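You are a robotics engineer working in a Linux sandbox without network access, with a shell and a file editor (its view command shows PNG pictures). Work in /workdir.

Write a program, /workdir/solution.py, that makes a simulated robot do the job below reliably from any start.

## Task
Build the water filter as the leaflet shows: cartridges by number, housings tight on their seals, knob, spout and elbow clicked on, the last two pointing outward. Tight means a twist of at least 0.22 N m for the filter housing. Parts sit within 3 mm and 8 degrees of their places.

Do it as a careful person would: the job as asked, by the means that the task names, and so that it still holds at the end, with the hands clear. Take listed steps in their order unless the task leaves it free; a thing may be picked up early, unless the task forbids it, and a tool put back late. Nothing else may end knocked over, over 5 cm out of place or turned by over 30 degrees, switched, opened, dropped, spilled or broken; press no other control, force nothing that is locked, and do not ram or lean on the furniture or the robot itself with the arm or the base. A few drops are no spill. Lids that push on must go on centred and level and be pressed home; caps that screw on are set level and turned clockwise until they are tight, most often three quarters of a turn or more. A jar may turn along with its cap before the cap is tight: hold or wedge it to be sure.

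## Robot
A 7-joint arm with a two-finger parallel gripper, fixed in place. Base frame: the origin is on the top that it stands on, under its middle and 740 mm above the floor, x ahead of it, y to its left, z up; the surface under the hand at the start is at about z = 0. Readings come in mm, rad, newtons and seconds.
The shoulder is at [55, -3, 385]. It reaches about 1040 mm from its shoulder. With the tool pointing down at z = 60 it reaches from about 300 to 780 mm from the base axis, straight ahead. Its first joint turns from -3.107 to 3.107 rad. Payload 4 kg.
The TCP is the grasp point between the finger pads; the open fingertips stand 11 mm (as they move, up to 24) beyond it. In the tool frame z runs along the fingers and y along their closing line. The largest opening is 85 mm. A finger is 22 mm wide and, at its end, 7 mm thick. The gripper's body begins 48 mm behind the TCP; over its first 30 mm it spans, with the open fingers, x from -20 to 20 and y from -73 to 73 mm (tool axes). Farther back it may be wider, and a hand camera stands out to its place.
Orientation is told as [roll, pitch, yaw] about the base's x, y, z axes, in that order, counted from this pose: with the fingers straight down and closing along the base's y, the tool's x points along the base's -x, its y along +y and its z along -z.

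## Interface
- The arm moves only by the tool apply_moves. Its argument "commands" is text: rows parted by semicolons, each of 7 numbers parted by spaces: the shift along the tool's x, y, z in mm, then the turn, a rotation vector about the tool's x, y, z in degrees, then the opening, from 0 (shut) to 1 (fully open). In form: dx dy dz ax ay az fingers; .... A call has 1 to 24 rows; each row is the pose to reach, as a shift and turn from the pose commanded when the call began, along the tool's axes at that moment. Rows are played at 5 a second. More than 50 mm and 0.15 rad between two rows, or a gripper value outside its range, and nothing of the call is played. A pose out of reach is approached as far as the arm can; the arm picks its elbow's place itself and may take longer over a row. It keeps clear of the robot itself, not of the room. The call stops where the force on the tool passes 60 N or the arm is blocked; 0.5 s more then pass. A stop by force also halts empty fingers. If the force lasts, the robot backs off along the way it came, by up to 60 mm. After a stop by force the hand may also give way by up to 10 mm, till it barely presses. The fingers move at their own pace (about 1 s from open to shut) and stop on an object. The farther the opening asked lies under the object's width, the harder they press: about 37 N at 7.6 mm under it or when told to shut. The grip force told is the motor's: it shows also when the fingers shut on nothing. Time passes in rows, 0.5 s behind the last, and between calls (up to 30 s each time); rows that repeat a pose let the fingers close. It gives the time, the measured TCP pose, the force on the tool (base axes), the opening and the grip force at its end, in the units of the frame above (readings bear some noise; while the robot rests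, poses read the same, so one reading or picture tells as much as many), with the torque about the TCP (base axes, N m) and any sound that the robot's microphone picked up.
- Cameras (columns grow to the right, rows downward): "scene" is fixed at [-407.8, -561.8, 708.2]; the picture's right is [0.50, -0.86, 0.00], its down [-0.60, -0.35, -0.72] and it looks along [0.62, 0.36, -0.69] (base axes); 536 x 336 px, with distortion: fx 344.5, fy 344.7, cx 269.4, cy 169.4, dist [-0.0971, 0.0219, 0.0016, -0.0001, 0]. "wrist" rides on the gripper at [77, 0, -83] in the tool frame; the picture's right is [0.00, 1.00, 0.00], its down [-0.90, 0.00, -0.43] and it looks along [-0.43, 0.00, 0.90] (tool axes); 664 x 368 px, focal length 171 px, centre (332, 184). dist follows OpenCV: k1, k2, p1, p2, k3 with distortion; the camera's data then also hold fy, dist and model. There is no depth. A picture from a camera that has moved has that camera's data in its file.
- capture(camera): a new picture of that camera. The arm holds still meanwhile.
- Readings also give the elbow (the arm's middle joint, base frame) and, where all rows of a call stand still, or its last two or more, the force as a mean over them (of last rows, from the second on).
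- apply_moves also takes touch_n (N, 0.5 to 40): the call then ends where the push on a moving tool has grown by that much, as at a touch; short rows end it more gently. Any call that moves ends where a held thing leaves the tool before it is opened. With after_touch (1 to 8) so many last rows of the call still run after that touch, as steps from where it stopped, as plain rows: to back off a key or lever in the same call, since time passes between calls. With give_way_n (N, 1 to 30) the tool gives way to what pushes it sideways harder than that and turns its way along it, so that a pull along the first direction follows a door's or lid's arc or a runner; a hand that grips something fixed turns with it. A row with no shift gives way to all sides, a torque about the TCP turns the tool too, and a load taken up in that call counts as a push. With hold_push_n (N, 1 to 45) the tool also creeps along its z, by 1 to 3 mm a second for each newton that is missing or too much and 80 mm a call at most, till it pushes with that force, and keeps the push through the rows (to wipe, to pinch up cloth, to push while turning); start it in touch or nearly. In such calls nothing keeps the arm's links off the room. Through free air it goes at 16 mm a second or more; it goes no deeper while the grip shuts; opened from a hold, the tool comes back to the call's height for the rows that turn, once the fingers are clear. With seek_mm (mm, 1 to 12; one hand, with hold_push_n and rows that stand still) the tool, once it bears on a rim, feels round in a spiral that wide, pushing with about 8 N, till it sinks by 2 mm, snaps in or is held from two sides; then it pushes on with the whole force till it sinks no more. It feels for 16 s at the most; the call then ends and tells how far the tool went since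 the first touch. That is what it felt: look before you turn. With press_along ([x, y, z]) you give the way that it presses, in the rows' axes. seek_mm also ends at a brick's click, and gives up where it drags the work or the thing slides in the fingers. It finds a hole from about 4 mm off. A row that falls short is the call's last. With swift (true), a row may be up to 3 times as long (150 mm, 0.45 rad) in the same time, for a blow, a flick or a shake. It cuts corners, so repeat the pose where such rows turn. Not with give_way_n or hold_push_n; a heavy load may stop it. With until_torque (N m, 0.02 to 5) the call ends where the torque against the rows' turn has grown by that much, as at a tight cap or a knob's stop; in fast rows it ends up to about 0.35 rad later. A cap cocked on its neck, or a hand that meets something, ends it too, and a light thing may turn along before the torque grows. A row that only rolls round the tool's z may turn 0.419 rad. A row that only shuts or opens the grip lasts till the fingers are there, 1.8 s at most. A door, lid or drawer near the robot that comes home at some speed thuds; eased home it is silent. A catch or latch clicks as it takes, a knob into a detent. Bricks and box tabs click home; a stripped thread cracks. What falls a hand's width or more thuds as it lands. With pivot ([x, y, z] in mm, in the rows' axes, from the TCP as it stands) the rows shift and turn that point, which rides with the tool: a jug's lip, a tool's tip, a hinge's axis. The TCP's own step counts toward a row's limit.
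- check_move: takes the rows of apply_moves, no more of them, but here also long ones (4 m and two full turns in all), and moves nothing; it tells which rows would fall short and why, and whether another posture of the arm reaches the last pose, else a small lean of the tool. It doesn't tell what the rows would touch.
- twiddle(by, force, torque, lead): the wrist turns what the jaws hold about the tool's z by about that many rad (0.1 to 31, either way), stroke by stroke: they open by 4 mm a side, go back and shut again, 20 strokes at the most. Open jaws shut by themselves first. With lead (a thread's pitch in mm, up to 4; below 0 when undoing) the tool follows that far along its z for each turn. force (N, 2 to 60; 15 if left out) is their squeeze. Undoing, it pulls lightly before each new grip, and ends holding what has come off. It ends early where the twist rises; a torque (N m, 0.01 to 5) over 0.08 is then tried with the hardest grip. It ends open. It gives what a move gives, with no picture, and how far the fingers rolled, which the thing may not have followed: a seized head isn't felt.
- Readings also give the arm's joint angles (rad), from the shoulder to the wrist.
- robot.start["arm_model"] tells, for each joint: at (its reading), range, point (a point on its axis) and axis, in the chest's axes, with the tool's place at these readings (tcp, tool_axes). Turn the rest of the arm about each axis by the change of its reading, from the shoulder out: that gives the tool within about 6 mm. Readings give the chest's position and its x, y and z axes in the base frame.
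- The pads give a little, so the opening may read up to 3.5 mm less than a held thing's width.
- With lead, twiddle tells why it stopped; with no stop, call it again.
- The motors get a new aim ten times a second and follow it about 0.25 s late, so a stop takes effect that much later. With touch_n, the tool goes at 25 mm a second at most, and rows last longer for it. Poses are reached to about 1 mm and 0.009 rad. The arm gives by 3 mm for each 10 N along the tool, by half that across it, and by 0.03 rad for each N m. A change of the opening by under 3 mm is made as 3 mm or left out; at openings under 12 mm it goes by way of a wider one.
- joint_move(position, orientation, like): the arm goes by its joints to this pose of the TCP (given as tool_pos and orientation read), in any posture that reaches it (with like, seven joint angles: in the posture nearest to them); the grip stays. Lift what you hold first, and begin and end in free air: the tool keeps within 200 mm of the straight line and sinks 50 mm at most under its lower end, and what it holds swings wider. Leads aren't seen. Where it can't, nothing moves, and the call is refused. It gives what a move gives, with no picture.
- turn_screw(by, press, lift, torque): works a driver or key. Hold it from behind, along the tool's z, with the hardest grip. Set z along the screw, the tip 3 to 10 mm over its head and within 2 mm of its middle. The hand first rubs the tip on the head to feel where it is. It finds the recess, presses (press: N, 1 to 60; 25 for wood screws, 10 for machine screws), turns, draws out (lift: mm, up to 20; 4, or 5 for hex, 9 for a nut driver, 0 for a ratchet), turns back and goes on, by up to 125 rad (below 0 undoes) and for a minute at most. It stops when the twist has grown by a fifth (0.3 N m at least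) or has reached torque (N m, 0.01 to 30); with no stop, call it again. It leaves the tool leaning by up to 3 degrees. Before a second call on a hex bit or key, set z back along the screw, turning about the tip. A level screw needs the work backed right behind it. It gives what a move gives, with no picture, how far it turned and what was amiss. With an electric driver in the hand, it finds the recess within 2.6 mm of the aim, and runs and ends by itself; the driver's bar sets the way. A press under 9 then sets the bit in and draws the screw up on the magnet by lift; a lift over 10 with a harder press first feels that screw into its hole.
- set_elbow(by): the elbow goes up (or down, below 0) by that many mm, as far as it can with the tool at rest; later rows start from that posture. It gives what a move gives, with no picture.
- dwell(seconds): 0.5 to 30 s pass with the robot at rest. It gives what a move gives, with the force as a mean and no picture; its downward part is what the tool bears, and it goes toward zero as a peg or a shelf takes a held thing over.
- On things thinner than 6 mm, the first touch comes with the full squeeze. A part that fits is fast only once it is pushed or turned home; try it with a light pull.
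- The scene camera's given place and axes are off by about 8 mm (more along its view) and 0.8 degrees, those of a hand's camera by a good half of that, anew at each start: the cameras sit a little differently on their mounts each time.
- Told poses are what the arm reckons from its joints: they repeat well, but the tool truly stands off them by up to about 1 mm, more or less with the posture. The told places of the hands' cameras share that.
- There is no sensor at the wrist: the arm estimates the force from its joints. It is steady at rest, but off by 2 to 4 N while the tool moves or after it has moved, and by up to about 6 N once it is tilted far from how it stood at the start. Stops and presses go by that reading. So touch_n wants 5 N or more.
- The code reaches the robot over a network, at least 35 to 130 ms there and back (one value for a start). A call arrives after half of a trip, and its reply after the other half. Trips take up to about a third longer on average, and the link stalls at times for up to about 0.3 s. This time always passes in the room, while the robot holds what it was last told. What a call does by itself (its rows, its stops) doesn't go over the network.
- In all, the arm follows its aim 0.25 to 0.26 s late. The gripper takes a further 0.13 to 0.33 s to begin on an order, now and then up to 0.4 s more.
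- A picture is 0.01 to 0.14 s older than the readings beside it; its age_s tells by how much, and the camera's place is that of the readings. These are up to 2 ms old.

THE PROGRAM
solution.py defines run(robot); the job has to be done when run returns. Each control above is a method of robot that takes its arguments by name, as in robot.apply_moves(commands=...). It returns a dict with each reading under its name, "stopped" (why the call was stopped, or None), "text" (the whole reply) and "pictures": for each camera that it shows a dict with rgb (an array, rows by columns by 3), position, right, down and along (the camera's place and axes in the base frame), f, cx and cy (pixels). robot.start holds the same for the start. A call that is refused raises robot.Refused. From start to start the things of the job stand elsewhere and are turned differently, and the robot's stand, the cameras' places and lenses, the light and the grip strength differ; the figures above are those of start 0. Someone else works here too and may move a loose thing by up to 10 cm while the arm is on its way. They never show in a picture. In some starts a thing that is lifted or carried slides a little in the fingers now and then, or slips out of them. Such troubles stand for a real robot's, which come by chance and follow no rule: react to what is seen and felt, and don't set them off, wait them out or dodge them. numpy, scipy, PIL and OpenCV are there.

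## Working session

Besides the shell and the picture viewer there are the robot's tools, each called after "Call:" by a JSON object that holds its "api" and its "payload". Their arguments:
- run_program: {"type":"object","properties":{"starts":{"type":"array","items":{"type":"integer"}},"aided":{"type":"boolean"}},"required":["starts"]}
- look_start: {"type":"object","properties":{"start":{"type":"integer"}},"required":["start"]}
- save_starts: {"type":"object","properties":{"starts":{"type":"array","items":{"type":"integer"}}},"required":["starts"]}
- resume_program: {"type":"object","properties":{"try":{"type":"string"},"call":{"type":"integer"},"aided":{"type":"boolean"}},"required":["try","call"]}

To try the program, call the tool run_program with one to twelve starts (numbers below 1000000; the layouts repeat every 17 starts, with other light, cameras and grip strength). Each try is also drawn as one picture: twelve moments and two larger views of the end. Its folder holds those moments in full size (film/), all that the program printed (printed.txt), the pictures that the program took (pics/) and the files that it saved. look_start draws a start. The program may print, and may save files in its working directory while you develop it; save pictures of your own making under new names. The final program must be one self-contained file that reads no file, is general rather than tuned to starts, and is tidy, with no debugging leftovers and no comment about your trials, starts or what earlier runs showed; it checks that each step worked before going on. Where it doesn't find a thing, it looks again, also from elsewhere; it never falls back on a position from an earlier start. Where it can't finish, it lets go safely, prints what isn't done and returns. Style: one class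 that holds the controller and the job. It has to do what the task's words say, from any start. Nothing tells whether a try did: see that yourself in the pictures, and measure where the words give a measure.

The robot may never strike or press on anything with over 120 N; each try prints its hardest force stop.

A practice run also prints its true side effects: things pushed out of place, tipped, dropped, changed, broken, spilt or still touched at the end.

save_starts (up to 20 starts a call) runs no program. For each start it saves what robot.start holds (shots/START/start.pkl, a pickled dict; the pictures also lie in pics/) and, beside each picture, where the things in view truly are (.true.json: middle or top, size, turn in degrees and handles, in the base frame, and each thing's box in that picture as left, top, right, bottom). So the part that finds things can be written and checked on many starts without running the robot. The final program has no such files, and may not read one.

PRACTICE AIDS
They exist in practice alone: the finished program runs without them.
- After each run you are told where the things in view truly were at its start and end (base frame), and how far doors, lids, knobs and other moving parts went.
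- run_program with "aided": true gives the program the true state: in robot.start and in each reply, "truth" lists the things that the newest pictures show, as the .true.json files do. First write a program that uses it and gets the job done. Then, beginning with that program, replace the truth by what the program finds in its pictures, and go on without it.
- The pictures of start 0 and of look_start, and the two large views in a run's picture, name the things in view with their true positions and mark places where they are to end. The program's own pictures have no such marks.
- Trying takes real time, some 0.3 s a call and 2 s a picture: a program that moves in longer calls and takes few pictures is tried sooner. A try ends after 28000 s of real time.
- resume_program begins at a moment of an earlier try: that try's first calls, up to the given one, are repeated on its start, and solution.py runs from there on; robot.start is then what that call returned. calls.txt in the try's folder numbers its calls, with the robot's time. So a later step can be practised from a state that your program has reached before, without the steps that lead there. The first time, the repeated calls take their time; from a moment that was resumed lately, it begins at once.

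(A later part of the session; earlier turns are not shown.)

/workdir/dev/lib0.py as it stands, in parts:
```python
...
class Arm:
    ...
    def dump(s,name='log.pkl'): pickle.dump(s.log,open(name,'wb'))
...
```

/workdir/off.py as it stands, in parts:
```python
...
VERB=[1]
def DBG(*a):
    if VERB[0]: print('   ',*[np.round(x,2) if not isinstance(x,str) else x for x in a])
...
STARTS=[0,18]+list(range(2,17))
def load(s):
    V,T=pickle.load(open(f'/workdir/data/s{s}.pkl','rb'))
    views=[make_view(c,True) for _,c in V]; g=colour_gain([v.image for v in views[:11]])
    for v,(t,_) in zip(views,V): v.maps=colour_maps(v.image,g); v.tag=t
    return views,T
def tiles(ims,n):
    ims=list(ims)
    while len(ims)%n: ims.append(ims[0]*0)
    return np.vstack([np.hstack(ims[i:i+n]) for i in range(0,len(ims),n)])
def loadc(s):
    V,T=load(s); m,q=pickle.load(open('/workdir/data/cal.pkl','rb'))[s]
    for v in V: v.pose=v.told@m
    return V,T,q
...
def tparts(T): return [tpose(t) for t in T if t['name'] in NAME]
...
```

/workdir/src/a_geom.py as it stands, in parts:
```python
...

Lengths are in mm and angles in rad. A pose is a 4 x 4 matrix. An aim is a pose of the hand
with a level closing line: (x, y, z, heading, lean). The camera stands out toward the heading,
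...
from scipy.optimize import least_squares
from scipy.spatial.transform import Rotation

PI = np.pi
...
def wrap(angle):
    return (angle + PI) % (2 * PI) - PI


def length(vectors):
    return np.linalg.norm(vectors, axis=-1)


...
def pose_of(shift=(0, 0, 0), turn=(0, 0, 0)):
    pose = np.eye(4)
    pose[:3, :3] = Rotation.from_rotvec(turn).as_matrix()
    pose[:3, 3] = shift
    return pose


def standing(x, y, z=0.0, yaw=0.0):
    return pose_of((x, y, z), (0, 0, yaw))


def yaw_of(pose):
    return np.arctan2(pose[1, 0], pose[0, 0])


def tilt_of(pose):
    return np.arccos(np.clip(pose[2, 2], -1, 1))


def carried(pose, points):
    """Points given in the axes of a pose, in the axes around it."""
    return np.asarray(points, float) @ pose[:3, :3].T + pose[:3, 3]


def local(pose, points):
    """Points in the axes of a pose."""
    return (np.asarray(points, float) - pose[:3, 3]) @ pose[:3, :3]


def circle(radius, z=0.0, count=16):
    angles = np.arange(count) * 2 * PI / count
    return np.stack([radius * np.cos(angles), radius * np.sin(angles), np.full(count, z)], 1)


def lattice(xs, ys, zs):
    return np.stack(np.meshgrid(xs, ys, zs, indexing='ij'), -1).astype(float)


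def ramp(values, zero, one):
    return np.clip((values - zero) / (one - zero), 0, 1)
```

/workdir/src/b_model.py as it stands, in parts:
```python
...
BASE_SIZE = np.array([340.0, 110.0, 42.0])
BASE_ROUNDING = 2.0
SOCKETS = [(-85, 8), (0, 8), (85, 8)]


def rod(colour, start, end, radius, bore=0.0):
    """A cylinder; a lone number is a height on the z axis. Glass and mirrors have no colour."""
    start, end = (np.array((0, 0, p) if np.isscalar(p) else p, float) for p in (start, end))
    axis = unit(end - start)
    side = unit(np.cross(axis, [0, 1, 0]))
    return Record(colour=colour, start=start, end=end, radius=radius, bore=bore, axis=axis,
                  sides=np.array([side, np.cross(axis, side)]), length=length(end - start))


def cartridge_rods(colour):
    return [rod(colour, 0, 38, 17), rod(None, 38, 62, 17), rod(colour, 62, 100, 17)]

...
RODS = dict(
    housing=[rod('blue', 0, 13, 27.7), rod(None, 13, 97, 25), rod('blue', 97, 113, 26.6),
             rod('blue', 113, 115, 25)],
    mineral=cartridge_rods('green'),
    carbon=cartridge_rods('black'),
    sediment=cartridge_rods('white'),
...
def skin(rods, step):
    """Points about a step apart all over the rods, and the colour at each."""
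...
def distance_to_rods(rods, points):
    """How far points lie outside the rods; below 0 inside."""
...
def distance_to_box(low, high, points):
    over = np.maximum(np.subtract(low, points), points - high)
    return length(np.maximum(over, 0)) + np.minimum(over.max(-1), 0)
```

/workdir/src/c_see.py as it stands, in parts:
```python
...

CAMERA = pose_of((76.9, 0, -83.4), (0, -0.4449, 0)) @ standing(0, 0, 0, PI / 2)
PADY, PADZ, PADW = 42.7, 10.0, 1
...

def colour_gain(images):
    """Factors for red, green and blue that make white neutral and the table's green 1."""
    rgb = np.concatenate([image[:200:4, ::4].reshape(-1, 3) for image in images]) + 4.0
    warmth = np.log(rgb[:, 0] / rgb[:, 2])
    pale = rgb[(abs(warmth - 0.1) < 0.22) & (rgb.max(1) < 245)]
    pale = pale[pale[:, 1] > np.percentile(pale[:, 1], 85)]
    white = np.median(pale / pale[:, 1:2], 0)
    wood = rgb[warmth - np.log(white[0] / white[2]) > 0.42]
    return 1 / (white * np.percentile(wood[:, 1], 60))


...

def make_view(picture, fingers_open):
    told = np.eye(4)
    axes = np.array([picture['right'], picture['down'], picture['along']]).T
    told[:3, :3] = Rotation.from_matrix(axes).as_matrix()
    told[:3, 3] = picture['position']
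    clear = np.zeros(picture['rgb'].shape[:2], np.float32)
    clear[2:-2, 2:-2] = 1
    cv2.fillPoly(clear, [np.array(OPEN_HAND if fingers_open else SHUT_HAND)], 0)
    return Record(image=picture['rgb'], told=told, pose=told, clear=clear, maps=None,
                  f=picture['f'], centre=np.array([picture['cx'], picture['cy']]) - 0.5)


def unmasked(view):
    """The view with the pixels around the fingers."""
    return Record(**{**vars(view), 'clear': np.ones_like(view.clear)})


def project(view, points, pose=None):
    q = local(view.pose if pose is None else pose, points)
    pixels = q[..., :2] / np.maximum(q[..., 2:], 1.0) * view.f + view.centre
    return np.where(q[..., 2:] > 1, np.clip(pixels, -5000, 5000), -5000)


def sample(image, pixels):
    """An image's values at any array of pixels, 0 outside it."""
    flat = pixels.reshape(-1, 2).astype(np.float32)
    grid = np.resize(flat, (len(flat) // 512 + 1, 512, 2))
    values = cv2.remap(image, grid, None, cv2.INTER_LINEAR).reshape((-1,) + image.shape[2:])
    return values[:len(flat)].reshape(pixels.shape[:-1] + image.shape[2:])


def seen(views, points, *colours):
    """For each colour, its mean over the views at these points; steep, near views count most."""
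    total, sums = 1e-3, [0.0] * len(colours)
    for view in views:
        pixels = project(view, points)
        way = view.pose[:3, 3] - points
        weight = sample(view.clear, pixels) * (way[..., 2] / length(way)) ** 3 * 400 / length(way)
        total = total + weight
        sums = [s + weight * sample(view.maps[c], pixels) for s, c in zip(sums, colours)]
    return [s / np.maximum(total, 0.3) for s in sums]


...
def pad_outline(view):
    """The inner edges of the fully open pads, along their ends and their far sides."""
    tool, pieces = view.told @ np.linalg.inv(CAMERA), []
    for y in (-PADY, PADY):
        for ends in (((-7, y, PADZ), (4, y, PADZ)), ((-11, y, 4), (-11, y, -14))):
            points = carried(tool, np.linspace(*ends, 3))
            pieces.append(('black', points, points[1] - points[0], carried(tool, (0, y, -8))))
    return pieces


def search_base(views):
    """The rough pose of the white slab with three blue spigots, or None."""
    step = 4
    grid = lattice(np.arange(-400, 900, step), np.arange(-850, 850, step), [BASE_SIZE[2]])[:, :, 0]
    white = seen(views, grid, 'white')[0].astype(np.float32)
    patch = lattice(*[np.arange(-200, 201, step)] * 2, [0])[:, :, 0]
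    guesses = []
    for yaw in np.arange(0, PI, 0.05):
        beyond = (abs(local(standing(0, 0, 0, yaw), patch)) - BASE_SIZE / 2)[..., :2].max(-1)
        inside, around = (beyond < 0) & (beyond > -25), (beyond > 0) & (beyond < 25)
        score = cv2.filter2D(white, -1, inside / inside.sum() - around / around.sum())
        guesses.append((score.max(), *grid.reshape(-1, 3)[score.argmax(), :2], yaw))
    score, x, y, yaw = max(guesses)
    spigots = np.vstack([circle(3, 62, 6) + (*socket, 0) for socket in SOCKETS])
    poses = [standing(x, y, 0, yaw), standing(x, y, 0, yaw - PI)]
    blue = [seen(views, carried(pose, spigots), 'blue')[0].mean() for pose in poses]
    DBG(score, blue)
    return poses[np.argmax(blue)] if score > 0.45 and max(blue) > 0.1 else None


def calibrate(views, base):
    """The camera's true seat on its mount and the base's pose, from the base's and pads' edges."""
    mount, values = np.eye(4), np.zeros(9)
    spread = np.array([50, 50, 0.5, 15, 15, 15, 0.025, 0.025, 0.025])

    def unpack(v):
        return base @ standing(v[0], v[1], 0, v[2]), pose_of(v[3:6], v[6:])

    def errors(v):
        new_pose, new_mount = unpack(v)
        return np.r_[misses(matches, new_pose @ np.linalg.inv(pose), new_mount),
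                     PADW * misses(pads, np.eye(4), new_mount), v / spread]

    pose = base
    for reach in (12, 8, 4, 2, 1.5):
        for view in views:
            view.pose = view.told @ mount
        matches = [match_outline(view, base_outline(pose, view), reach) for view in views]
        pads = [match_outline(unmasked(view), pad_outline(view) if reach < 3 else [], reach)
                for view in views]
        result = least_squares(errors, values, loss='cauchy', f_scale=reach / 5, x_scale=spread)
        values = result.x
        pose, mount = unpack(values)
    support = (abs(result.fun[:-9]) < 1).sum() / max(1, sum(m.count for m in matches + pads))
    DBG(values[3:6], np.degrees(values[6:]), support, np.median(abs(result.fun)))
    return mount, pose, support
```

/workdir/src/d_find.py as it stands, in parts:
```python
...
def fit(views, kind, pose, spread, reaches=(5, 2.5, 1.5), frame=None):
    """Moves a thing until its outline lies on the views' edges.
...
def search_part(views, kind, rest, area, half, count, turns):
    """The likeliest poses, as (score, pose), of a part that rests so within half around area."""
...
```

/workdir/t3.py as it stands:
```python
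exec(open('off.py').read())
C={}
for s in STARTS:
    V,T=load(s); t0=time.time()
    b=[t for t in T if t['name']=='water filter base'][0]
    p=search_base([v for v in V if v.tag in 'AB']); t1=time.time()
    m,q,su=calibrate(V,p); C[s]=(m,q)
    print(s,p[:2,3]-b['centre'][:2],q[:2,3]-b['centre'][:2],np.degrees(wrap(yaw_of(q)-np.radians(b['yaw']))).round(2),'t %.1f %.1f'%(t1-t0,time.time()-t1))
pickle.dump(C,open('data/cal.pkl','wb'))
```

```bash
cd /workdir && cat > src/b2_arm.py <<'E'

# ---------------------------------------------------------------------------- the arm

SHOULDER = np.array([60.0, 0.0, 385.0])
UPPER_ARM, FOREARM, WRIST_TO_TCP = 420.8, 314.3, 309.5
NEAREST, FARTHEST = 249.0, 724.0        # of the wrist from the shoulder
MOST_ROLL = 2.7                         # of the camera's side away from straight outward
PLATE = ((-90, -130, 0), (122, 218, 100))
CAMERA = pose_of((76.9, 0, -83.4), (0, -0.4449, 0)) @ standing(0, 0, 0, PI / 2)
FULL_GAP = 85.0
HIGH = 340.0                            # a height of the TCP that clears all on the table


def hand_pose(position, heading, lean=0.0, roll=0.0):
    """The camera stands out toward the heading, and a lean above 0 tips the wrist that way."""
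    pose = pose_of(position)
    pose[:3, :3] = Rotation.from_euler('ZYX', (heading, lean, roll)).as_matrix() * [1, -1, -1]
    return pose


def raised(pose, height):
    return pose_of((0, 0, height)) @ pose


def wrist_of(poses):
    """The wrist's place from the shoulder."""
    return poses[..., :3, 3] - WRIST_TO_TCP * poses[..., :3, 2] - SHOULDER


def to_polar(pose):
    """The wrist's bearing and radius, the TCP's height, heading less bearing, lean and roll."""
    x, y, _ = wrist_of(pose)
    heading, lean, roll = Rotation.from_matrix(pose[:3, :3] * [1, -1, -1]).as_euler('ZYX')
    bearing = np.arctan2(y, x)
    return np.array([bearing, np.hypot(x, y), pose[2, 3], wrap(heading - bearing), lean, roll])


def from_polar(polar):
    """The reverse of to_polar, with the radius brought within reach."""
    bearing, radius, height, heading, lean, roll = polar
    pose = hand_pose((0, 0, height), bearing + heading, lean, roll)
    wrist = wrist_of(pose)
    limits = np.sqrt(np.maximum(np.array([NEAREST - 3, FARTHEST + 4]) ** 2 - wrist[2] ** 2, 0))
    pose[:2, 3] = np.clip(radius, *limits) * np.array([np.cos(bearing), np.sin(bearing)]) - wrist[:2]
    return pose


def in_reach(poses):
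    """Whether the arm can take each pose and rise a little way straight up from it."""
    wrist = wrist_of(poses)
    radius, bearing = length(wrist[:, :2]), np.arctan2(wrist[:, 1], wrist[:, 0])
    good = abs(wrap(yaw_of(poses) - bearing)) < MOST_ROLL
    for rise in (0, 30, 60):
        span = np.hypot(radius, wrist[:, 2] + rise)
        bend = np.arccos(np.clip((FOREARM ** 2 + span ** 2 - UPPER_ARM ** 2) / (2 * FOREARM * span), -1, 1))
        slope = np.arctan2(wrist[:, 2] + rise, radius) - bend
        forearm = np.stack([np.cos(slope) * np.cos(bearing), np.cos(slope) * np.sin(bearing),
                            np.sin(slope)], 1)
        good &= (span > NEAREST) & (span < FARTHEST) & ((forearm * poses[:, :3, 2]).sum(1) > -0.3)
    return good


def fingertip(gap):
    """How far the fingertips stand beyond the TCP at this opening."""
    return np.interp(gap, (7, 20, 34, 52, 70, 85), (24.7, 24.5, 23.5, 21.1, 16.6, 11.4))


def hand_boxes(gap):
    """The hand as boxes (low corner, high corner) in its own axes; the pads come first."""
    tip, half = fingertip(gap), gap / 2
    finger = [((-11, half, tip - 38), (11, half + 7, tip)),
              ((-9, half + 7, tip - 38), (9, half + 12, tip - 10)),
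              ((-18, half + 2, tip - 48), (18, half + 20, tip - 36)),
              ((-19, half + 2, tip - 66), (19, half + 31, tip - 48))]
    boxes = [np.sort(np.array(box) * [1, side, 1], 0) for box in finger for side in (-1, 1)]
    return boxes + [np.array(box, float) for box in (
        ((-20, -max(58, half + 31), -100), (20, max(58, half + 31), tip - 66)),
        ((-40, -40, -170), (40, 40, -85)),
        ((40, -24, -120), (109, 24, -72)),
        ((-46, -46, -180), (76, 46, -145)),
        ((-48, -55, -340), (48, 55, -180)))]


def hand_points(gap):
    """Points on the hand's skin."""
    points = []
    for low, high in hand_boxes(gap):
        step = 8 if high[2] > -60 else 14 if high[2] > -100 else 26
        block = lattice(*[np.linspace(a, b, int((b - a) / step) + 2) for a, b in zip(low, high)])
        points.append(block[distance_to_box(low, high, block) > -0.01])
    return np.vstack(points)

E
python - <<'E'
import re
s=open('src/a_geom.py').read()
s=s.replace("np.arctan2(pose[1, 0], pose[0, 0])","np.arctan2(pose[..., 1, 0], pose[..., 0, 0])")
s=s.replace("np.arccos(np.clip(pose[2, 2], -1, 1))","np.arccos(np.clip(pose[..., 2, 2], -1, 1))")
s=s[:s.index("Lengths are")]+"Lengths are in mm and angles in rad. A pose is a 4 x 4 matrix in the robot's base frame.\n"+s[s.index('"""\nfrom'):]
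open('src/a_geom.py','w').write(s)
s=open('src/c_see.py').read()
i=s.index('CAMERA ='); j=s.index('def colour_gain')
s=s[:i]+'\n'+s[j:]
s=s.replace('(-PADY, PADY)','(-42.7, 42.7)').replace('PADZ','10').replace('PADW * ','')
i=s.index('def make_view'); j=s.index('def unmasked')
s=s[:i]+'''def make_view(picture, gap):
    """A picture with its camera's pose; `clear` is 1 where the fingers are not in the way."""
    told = pose_of(picture['position'])
    axes = np.array([picture['right'], picture['down'], picture['along']]).T
    told[:3, :3] = Rotation.from_matrix(axes).as_matrix()
    view = Record(image=picture['rgb'], told=told, tool=told @ np.linalg.inv(CAMERA), gap=gap,
                  f=picture['f'], centre=np.array([picture['cx'], picture['cy']]) - 0.5, maps=None)
    return mounted(view, np.eye(4))


def mounted(view, mount):
    """Corrects a view for how the camera truly sits on its mount."""
    view.pose = view.told @ mount
    view.clear = np.zeros(view.image.shape[:2], np.float32)
    view.clear[1:-1, 1:-1] = 1
    for low, high in hand_boxes(view.gap)[:9]:
        corners = carried(view.tool, lattice(*zip(low, high)).reshape(-1, 3))
        cv2.fillConvexPoly(view.clear, cv2.convexHull(project(view, corners).round().astype(np.int32)), 0)
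    view.clear = cv2.erode(view.clear, np.ones((5, 5)))
    return view


'''+s[j:]
s=s.replace('''        for view in views:
            view.pose = view.told @ mount
        matches = [match''','''        matches = [match''').replace('''        pose, mount = unpack(values)
''','''        pose, mount = unpack(values)
        views = [mounted(view, mount) for view in views]
''')
i=s.index('def search_base'); j=s.index('def calibrate')
s=s[:i]+'''def search_white(views, height, area, half, yaws, zones):
    """The best (score, pose) of a flat pattern; zones gives its white and its other points."""
    step = 4
    grid = carried(area, lattice(*[np.arange(-h, h + 1, step) for h in half], [height])[:, :, 0])
    white = seen(views, grid, 'white')[0].astype(np.float32)
    patch = lattice(*[np.arange(-240, 241, step)] * 2, [0])[:, :, 0]
    guesses = []
    for yaw in yaws:
        inside, around = zones(*local(standing(0, 0, 0, yaw), patch).transpose(2, 0, 1)[:2])
        score = cv2.filter2D(white, -1, inside / inside.sum() - around / around.sum())
        guesses.append((score.max(), *grid.reshape(-1, 3)[score.argmax(), :2], yaw))
    score, x, y, yaw = max(guesses)
    return score, standing(x, y, 0, yaw + yaw_of(area))


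def search_base(views):
    """The rough pose of the white slab with three blue spigots, or None."""
    def zones(x, y):
        beyond = np.maximum(abs(x) - BASE_SIZE[0] / 2, abs(y) - BASE_SIZE[1] / 2)
        return (beyond < 0) & (beyond > -25), (beyond > 0) & (beyond < 25)

    score, pose = search_white(views, BASE_SIZE[2], standing(250, 0), (650, 850),
                               np.arange(0, PI, 0.05), zones)
    spigots = np.vstack([circle(3, 62, 6) + (*socket, 0) for socket in SOCKETS])
    poses = [pose, pose @ standing(0, 0, 0, PI)]
    blue = [seen(views, carried(pose, spigots), 'blue')[0].mean() for pose in poses]
    DBG('base', score, blue)
    return poses[np.argmax(blue)] if score > 0.45 and abs(blue[0] - blue[1]) > 0.08 else None


def search_leaflet(views, base):
    """The middle of the leaflet's foot edge behind the base, with y toward its back, or None."""
    def zones(x, y):
        beyond = np.maximum(abs(x) - LEAFLET_WIDTH / 2, -y)
        return (beyond < 0) & (beyond > -20) & (y < 70), (beyond > 0) & (beyond < 20) & (y < 70)

    score, pose = search_white(views, 0, base @ standing(0, 260), (460, 220),
                               np.arange(-0.7, 0.7, 0.025), zones)
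    DBG('leaflet', score)
    return pose if score > 0.45 else None


'''+s[j:]
open('src/c_see.py','w').write(s)
s=open('src/b_model.py').read()
s=s.replace("SOCKETS = [(-85, 8), (0, 8), (85, 8)]\n","""SOCKETS = [(-85, 8), (0, 8), (85, 8)]
KNOB_POST, ELBOW_POST, SPOUT_POST = (146, -27.3), (-145.5, 8), (146, 26)
DECK, POST_TOP, NECK_TOP, SPIGOT_TOP, REST_TOP = 42.0, 56.0, 60.0, 68.0, 16.0
LEAFLET_WIDTH, LEAFLET_HEIGHT, LEAFLET_SLOPE = 420.0, 266.0, 2.0
THREAD_PITCH = 3.0

# The leaflet's steps in their order: each part with its seat in the axes of the filter's base.
STEPS = ([('seal', standing(*socket, DECK)) for socket in SOCKETS]
         + [(kind, standing(*socket, DECK))
            for kind, socket in zip(('sediment', 'carbon', 'mineral'), SOCKETS)]
         + [('housing', standing(*socket, DECK + 5)) for socket in SOCKETS]
         + [('knob', standing(*KNOB_POST, DECK)), ('elbow', standing(*ELBOW_POST, DECK, PI)),
            ('spout', standing(*SPOUT_POST, DECK))])
""")
open('src/b_model.py','w').write(s)
s=open('off.py').read().replace('make_view(c,True)','make_view(c,85)').replace("for v in V: v.pose=v.told@m","for v in V: mounted(v,m)")
open('off.py','w').write(s)
E
mv src/b2_arm.py src/b_zarm.py
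cat >> src/d_find.py <<'E'

def nearest_views(views, point, count=5):
    showing = [view for view in views if sample(view.clear, project(view, point)) > 0]
    return sorted(showing, key=lambda view: length(view.pose[:3, 3] - point))[:count]


def is_taken(world, kind, pose):
    """Whether a part at this pose would lie inside something known."""
    points = carried(pose, skin(RODS[kind], 6)[0])
    if (points[:, 2] < fixed_heights(world, points) - 6).mean() > 0.2:
        return True
    return any(distance_to_rods(RODS[other.kind], local(other.pose, points)).min() < -2.2
               for other in world.parts if (kind == 'seal') == (other.kind == 'seal'))


def find_parts(views, world, kind, count, rests):
    """Adds to the world up to count parts of a kind that the views show resting in these ways."""
    guesses = []
    for rest in rests:
        turns = 36 if kind in POINTING or 0.1 < tilt_of(rest) < 3 else 1
        for score, pose in search_part(views, kind, rest, world.base @ standing(-40, 20), (540, 330),
                                       count + 7, turns):
            near = nearest_views(views, middle_of(kind, pose))
            if score > 0.2 and near and not is_taken(world, kind, pose):
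                pose, support = fit(near, kind, pose, (8, 8, 0, 0, 0, 0.3 * (turns > 1)), (3, 1.5))
                guesses.append((score + support, pose))
    found = 0
    for merit, pose in sorted(guesses, key=lambda guess: -guess[0]):
        if merit > 0.7 and not is_taken(world, kind, pose):
            DBG('guess', kind, merit, pose[:3, 3], found < count)
            if found < count:
                world.parts.append(Record(kind=kind, pose=pose, seat=None))
                found += 1
    return found


def find_clutter(views, world):
    """Heights of whatever else may stand about: columns where no view sees the table."""
    grid = MAP_POINTS[2::4, 2::4]
    heights = np.zeros(grid.shape[:2], np.float32)
    known = cv2.dilate(known_heights(world), np.ones((17, 17)))[2::4, 2::4]
    rising = known == 0
    for z in np.arange(10, LEAFLET_HEIGHT, 20):
        rising[rising] = seen(views, grid[rising] + (0, 0, z), 'wood')[0] < 0.12
        heights[rising] = z + 20
    heights = cv2.morphologyEx(heights, cv2.MORPH_OPEN, np.ones((2, 2)))
    return cv2.resize(heights, None, fx=4, fy=4, interpolation=cv2.INTER_NEAREST)

E
cat >> src/b_model.py <<'E'


POINTING = ('elbow', 'spout')           # their x axes must end pointing outward
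HEIGHTS = {kind: skin(rods, 5)[0][:, 2].max() for kind, rods in RODS.items()}


def middle_of(kind, pose):
    return carried(pose, (0, 0, HEIGHTS[kind] / 2))

E
cat > src/e_plan.py <<'E'

# ---------------------------------------------------------------------------- planning

MAP_CORNER, MAP_STEP = np.array([-550.0, -950.0]), 2.5
MAP_POINTS = lattice(*[corner + MAP_STEP * np.arange(n) for corner, n in zip(MAP_CORNER, (640, 760))],
                     [0])[:, :, 0]
MARGINS = {2.5: 300.0, 5.0: 2.5, 10.0: 0.8, 15.0: 0.35, 25.0: 0.12}    # and the cost of entering each
TOO_DEAR = 100.0

# Where the pads close on each part: the point, the part's width there, how far the fingertips
# reach past the point, the opening on the way in, and the turns of the hand about the part's axis.
ALL_ROUND = np.arange(0, 2 * PI, PI / 18)
CARTRIDGE_GRIP = Record(points=[(0, 0, 86)], width=34, bite=19, gap=52, turns=ALL_ROUND)
GRIPS = dict(
    sediment=CARTRIDGE_GRIP, carbon=CARTRIDGE_GRIP, mineral=CARTRIDGE_GRIP,
    seal=Record(points=[(0, 24.6, 2), (0, -24.6, 2)], width=6, bite=2, gap=18, turns=ALL_ROUND),
    housing=Record(points=[(0, 0, 106)], width=55, bite=13, gap=70, turns=ALL_ROUND),
    knob=Record(points=[(0, 0, 16)], width=28, bite=11, gap=42, turns=ALL_ROUND),
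    elbow=Record(points=[(0, 0, 22)], width=26, bite=14, gap=40,
                 turns=np.add.outer([0, PI], [0, -0.25, 0.25]).ravel()),
    spout=Record(points=[(3, 0, 106)], width=8, bite=19, gap=28, turns=np.array([0, PI])))


def fixed_heights(world, points):
    """The top of the filter's base, the leaflet or the robot's stand under each point."""
    flat = points * [1, 1, 0]
    heights = np.where(distance_to_box(*PLATE, flat) <= 0, PLATE[1][2], 0.0)
    heights[length(flat[..., :2] - SHOULDER[:2]) < 50] = 500
    on_base = local(world.base, flat)[..., :2]
    heights[(abs(on_base) < BASE_SIZE[:2] / 2).all(-1)] = DECK
    if world.leaflet is not None:
        x, y = np.moveaxis(local(world.leaflet, flat), -1, 0)[:2]
        sheet = (abs(x) < LEAFLET_WIDTH / 2 + 4) & (y > -4) & (y < 250)
        heights[sheet] = np.minimum((y[sheet] + 4) * LEAFLET_SLOPE, LEAFLET_HEIGHT)
    return heights


def cells_of(points):
    cells = ((points[..., :2] - MAP_CORNER) / MAP_STEP).round().astype(int)
    return tuple(np.moveaxis(np.clip(cells, 0, np.array(MAP_POINTS.shape[:2]) - 1), -1, 0))


def known_heights(world, without=None):
    """A map of the tops of all known things but one."""
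    heights = fixed_heights(world, MAP_POINTS).astype(np.float32)
    shapes = [(RODS[part.kind], part.pose) for part in world.parts if part is not without]
    if without is None or without.kind != 'seal':
        necks = [rod(None, (*socket, DECK), (*socket, NECK_TOP), 22) for socket in SOCKETS]
        shapes.append((necks, world.base))
    for rods, pose in shapes:
        points = carried(pose, skin(rods, 1.7)[0])
        np.maximum.at(heights, cells_of(points), points[:, 2])
    return heights


def ground_of(world, without=None):
    """The height maps that the hand has to stay above: known things by margin, and clutter."""
    def widened(heights, margin):
        size = 2 * round(margin / MAP_STEP) + 1
        return cv2.dilate(heights, cv2.getStructuringElement(cv2.MORPH_ELLIPSE, (size, size)))

    heights = known_heights(world, without)
    return Record(known={margin: widened(heights, margin) for margin in MARGINS},
                  clutter=widened(world.clutter, 10))


def swept(poses, points):
    return np.einsum('nij,kj->nki', poses[:, :3, :3], points) + poses[:, None, :3, 3]


def pose_costs(ground, poses, gap):
    """How awkward each pose of the hand is; TOO_DEAR or more where it cannot be taken."""
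    costs = np.full(len(poses), 10 * TOO_DEAR)
    good = in_reach(poses) & (poses[:, 2, 2] < -0.45)
    poses, shape = poses[good], hand_points(gap)
    points = swept(poses, shape)
    cells, wrist = cells_of(points), wrist_of(poses)
    roll = wrap(yaw_of(poses) - np.arctan2(wrist[:, 1], wrist[:, 0]))
    cost = ((PI - tilt_of(poses)) / 0.2) ** 1.5 + 0.15 * roll ** 2 + ramp(length(wrist), 300, NEAREST)
    behind_tips = ramp(fingertip(gap) - shape[:, 2], 5, 40)
    for margin, price in MARGINS.items():
        inside = points[..., 2] - margin * behind_tips < ground.known[margin][cells] - 0.01
        cost = cost + price * np.sqrt(inside.sum(1))
    cost += 0.5 * np.sqrt(np.minimum((points[..., 2] < ground.clutter[cells] - 0.01).sum(1), 150))
    costs[good] = cost
    return costs


def grasps_of(kind, lean, point):
    """Poses of the hand in a part's axes, one for each of its turns."""
    grip = GRIPS[kind]
    floor = 0 if kind == 'seal' else 4
    lift = max(0, floor + grip.bite * np.cos(lean) + 11 * abs(np.sin(lean)) - point[2])
    hand = hand_pose((0, 0, lift), 0, lean) @ pose_of((0, 0, grip.bite - fingertip(grip.width)))
    turns = np.array([standing(0, 0, 0, turn) for turn in grip.turns])
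    return pose_of(point) @ turns @ hand if kind in POINTING else turns @ pose_of(point) @ hand


def plan_carry(ground, kind, start, goals):
    """The cheapest way to take a part from one pose to one of the goals: cost, grasp and goal."""
    grip, best = GRIPS[kind], Record(cost=np.inf)
    leans = (0, 3, 6, 9, 12) if kind == 'seal' else (0, 6, 12, 18, 24, 30, 36, 42, 50)
    for lean in np.radians(sorted({side * lean for lean in leans for side in (-1, 1)}, key=abs)):
        if (abs(lean) / 0.2) ** 1.5 > best.cost:
            break
        for point in grip.points:
            grasps = grasps_of(kind, lean, point)
            picks = pose_costs(ground, start @ grasps, grip.gap) + (kind == 'seal') * 60 * abs(lean)
            for goal in goals if picks.min() < TOO_DEAR else []:
                puts = pose_costs(ground, goal @ grasps, grip.gap)
                first, last = ((picks + puts).argmin(),) * 2 if kind in POINTING else (
                    picks.argmin(), puts.argmin())
                if picks[first] + puts[last] < best.cost:
                    best = Record(cost=picks[first] + puts[last], grasp=grasps[first],
                                  goal=goal @ standing(0, 0, 0, grip.turns[last] - grip.turns[first]))
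    return best


def spaced(poses, stride):
    """Rows along a finely sampled path: about stride mm each, shorter toward both ends."""
    turns = Rotation.from_matrix(poses[:, :3, :3])
    strides = np.maximum(length(np.diff(poses[:, :3, 3], axis=0)) / stride,
                         (turns[:-1].inv() * turns[1:]).magnitude() / 0.13)
    along = np.r_[0, np.cumsum(strides + 1e-9)]
    count = int(np.ceil(along[-1] + 1.8))
    pace = np.minimum(1, 0.37 * np.minimum(np.arange(1, count + 1), np.arange(count, 0, -1)))
    stops = np.minimum(np.cumsum(pace) / pace.sum(), 1) * along[-1]
    places = np.transpose([np.interp(stops, along, poses[:, axis, 3]) for axis in range(3)])
    return [pose_of(place, turn) for place, turn in zip(places, Slerp(along, turns)(stops).as_rotvec())]


def arch(start, goal, height):
    """A path up to a height, round the robot at a distance from it, and down to the goal."""
    first, last = to_polar(start), to_polar(goal)
    corners = np.array([first, first, first, last, last, last])
    corners[1:5, 2] = height
    if abs(first - last)[[0, 3]].max() > 0.4:
        corners[2:4, 1] = np.maximum(corners[2:4, 1], 340)
    legs = [np.linspace(a, b, 2 + int(abs((b - a) * [400, 1, 1, 150, 300, 300]).max() / 10))
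            for a, b in zip(corners, corners[1:])]
    return np.array([start] + [from_polar(polar) for polar in np.vstack(legs)[1:-1]] + [goal])


def route(ground, start, goal, shape):
    """The lowest arch that keeps these points of the hand and its load clear."""
    for height in np.arange(max(start[2, 3], goal[2, 3]), 480, 15):
        path = arch(start, goal, height)
        points = swept(path[path[:, 2, 3] > height - 0.01], shape)
        cells = cells_of(points)
        tops = np.maximum(ground.known[15.0][cells], ground.clutter[cells])
        if (points[..., 2] > np.minimum(tops, LEAFLET_HEIGHT) + 18).all():
            break
    return path

E
sed -i 's/import Rotation$/import Rotation, Slerp/' src/a_geom.py
cat > t9.py <<'E'
exec(open('off.py').read())
ims=[];W={}
for s in STARTS:
    V,T=load(s); VERB[0]=1; search_base(V[:6]); V,T,q=loadc(s); t0=time.time()
    w=Record(base=q,leaflet=search_leaflet(V,q),parts=[]); VERB[0]=0
    l=[t for t in T if t['name']=='leaflet'][0]; tl=standing(*l['centre'][:2],0,np.radians(l['yaw']))@standing(0,-96.5)
    for k in RODS: find_parts(V,w,k,3 if k in('seal','housing') else 1,[standing(0,0,16*(k=='seal'))])
    w.clutter=find_clutter(V,w); W[s]=w
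    P=tparts(T); print(s,'leaf',local(tl,w.leaflet[:3,3]),len(w.parts),max(min(length(p.pose[:2,3]-tp[:2,3]) for k,tp in P if k==p.kind) for p in w.parts).round(1),'t',round(time.time()-t0,1))
    h=known_heights(w); im=np.dstack([h*.8+40*(h>0),h*.8+40*(h>0),np.maximum(h,w.clutter)*.8+40*(h+w.clutter>0)]); ims.append(cv2.resize(np.clip(im,0,255).astype(np.uint8)[::-1,::-1],None,fx=.5,fy=.5))
cv2.imwrite('v/a.png',tiles(ims,5)); pickle.dump(W,open('data/worlds.pkl','wb'))
E
python t3.py >/dev/null; python t9.py | paste - - -
```

```text
    base 0.75 [0.03 0.81]	    leaflet 0.7	0 leaf [-2.03  2.4   0.  ] 12 1.8 t 9.4
    base 0.75 [0.09 0.65]	    leaflet 0.79	18 leaf [ 0.14 -0.47  0.  ] 12 1.7 t 8.7
    base 0.75 [0.   0.79]	    leaflet 0.76	2 leaf [-0.82 -0.35  0.  ] 12 1.3 t 8.4
    base 0.77 [0.03 0.81]	    leaflet 0.8	3 leaf [2.86 1.56 0.  ] 12 1.5 t 8.9
    base 0.72 [0.07 0.74]	    leaflet 0.8	4 leaf [-2.14  2.2   0.  ] 12 1.7 t 8.2
    base 0.8 [0.   0.76]	    leaflet 0.79	5 leaf [0.64 3.28 0.  ] 12 2.1 t 9.5
    base 0.77 [0.01 0.72]	    leaflet 0.73	6 leaf [-0.66 -0.52  0.  ] 12 1.8 t 8.9
    base 0.79 [0.   0.91]	    leaflet 0.83	7 leaf [-1.62  1.01  0.  ] 12 1.5 t 8.6
    base 0.76 [0.08 0.7 ]	    leaflet 0.79	8 leaf [ 1.07 -1.38  0.  ] 12 1.8 t 7.9
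    base 0.78 [0.   0.82]	    leaflet 0.78	9 leaf [ 0.09 -0.09  0.  ] 12 2.4 t 8.0
    base 0.79 [0.04 0.89]	    leaflet 0.76	10 leaf [-1.59  0.6   0.  ] 12 2.0 t 7.4
    base 0.75 [0.01 0.78]	    leaflet 0.75	11 leaf [-1.4   4.38  0.  ] 12 3.9 t 8.6
    base 0.68 [0.   0.93]	    leaflet 0.75	12 leaf [-2.98  2.9   0.  ] 12 2.9 t 8.6
    base 0.74 [0.01 0.63]	    leaflet 0.77	13 leaf [ 5.15 -1.05  0.  ] 12 2.2 t 7.1
    base 0.73 [0.01 0.47]	    leaflet 0.78	14 leaf [-1.08  0.94  0.  ] 11 1.4 t 8.8
    base 0.74 [0.02 0.7 ]	    leaflet 0.78	15 leaf [-1.96 -3.09  0.  ] 12 2.3 t 8.9
    base 0.72 [0.04 0.63]	    leaflet 0.75	16 leaf [-0.69  0.23  0.  ] 12 1.4 t 9.1
```

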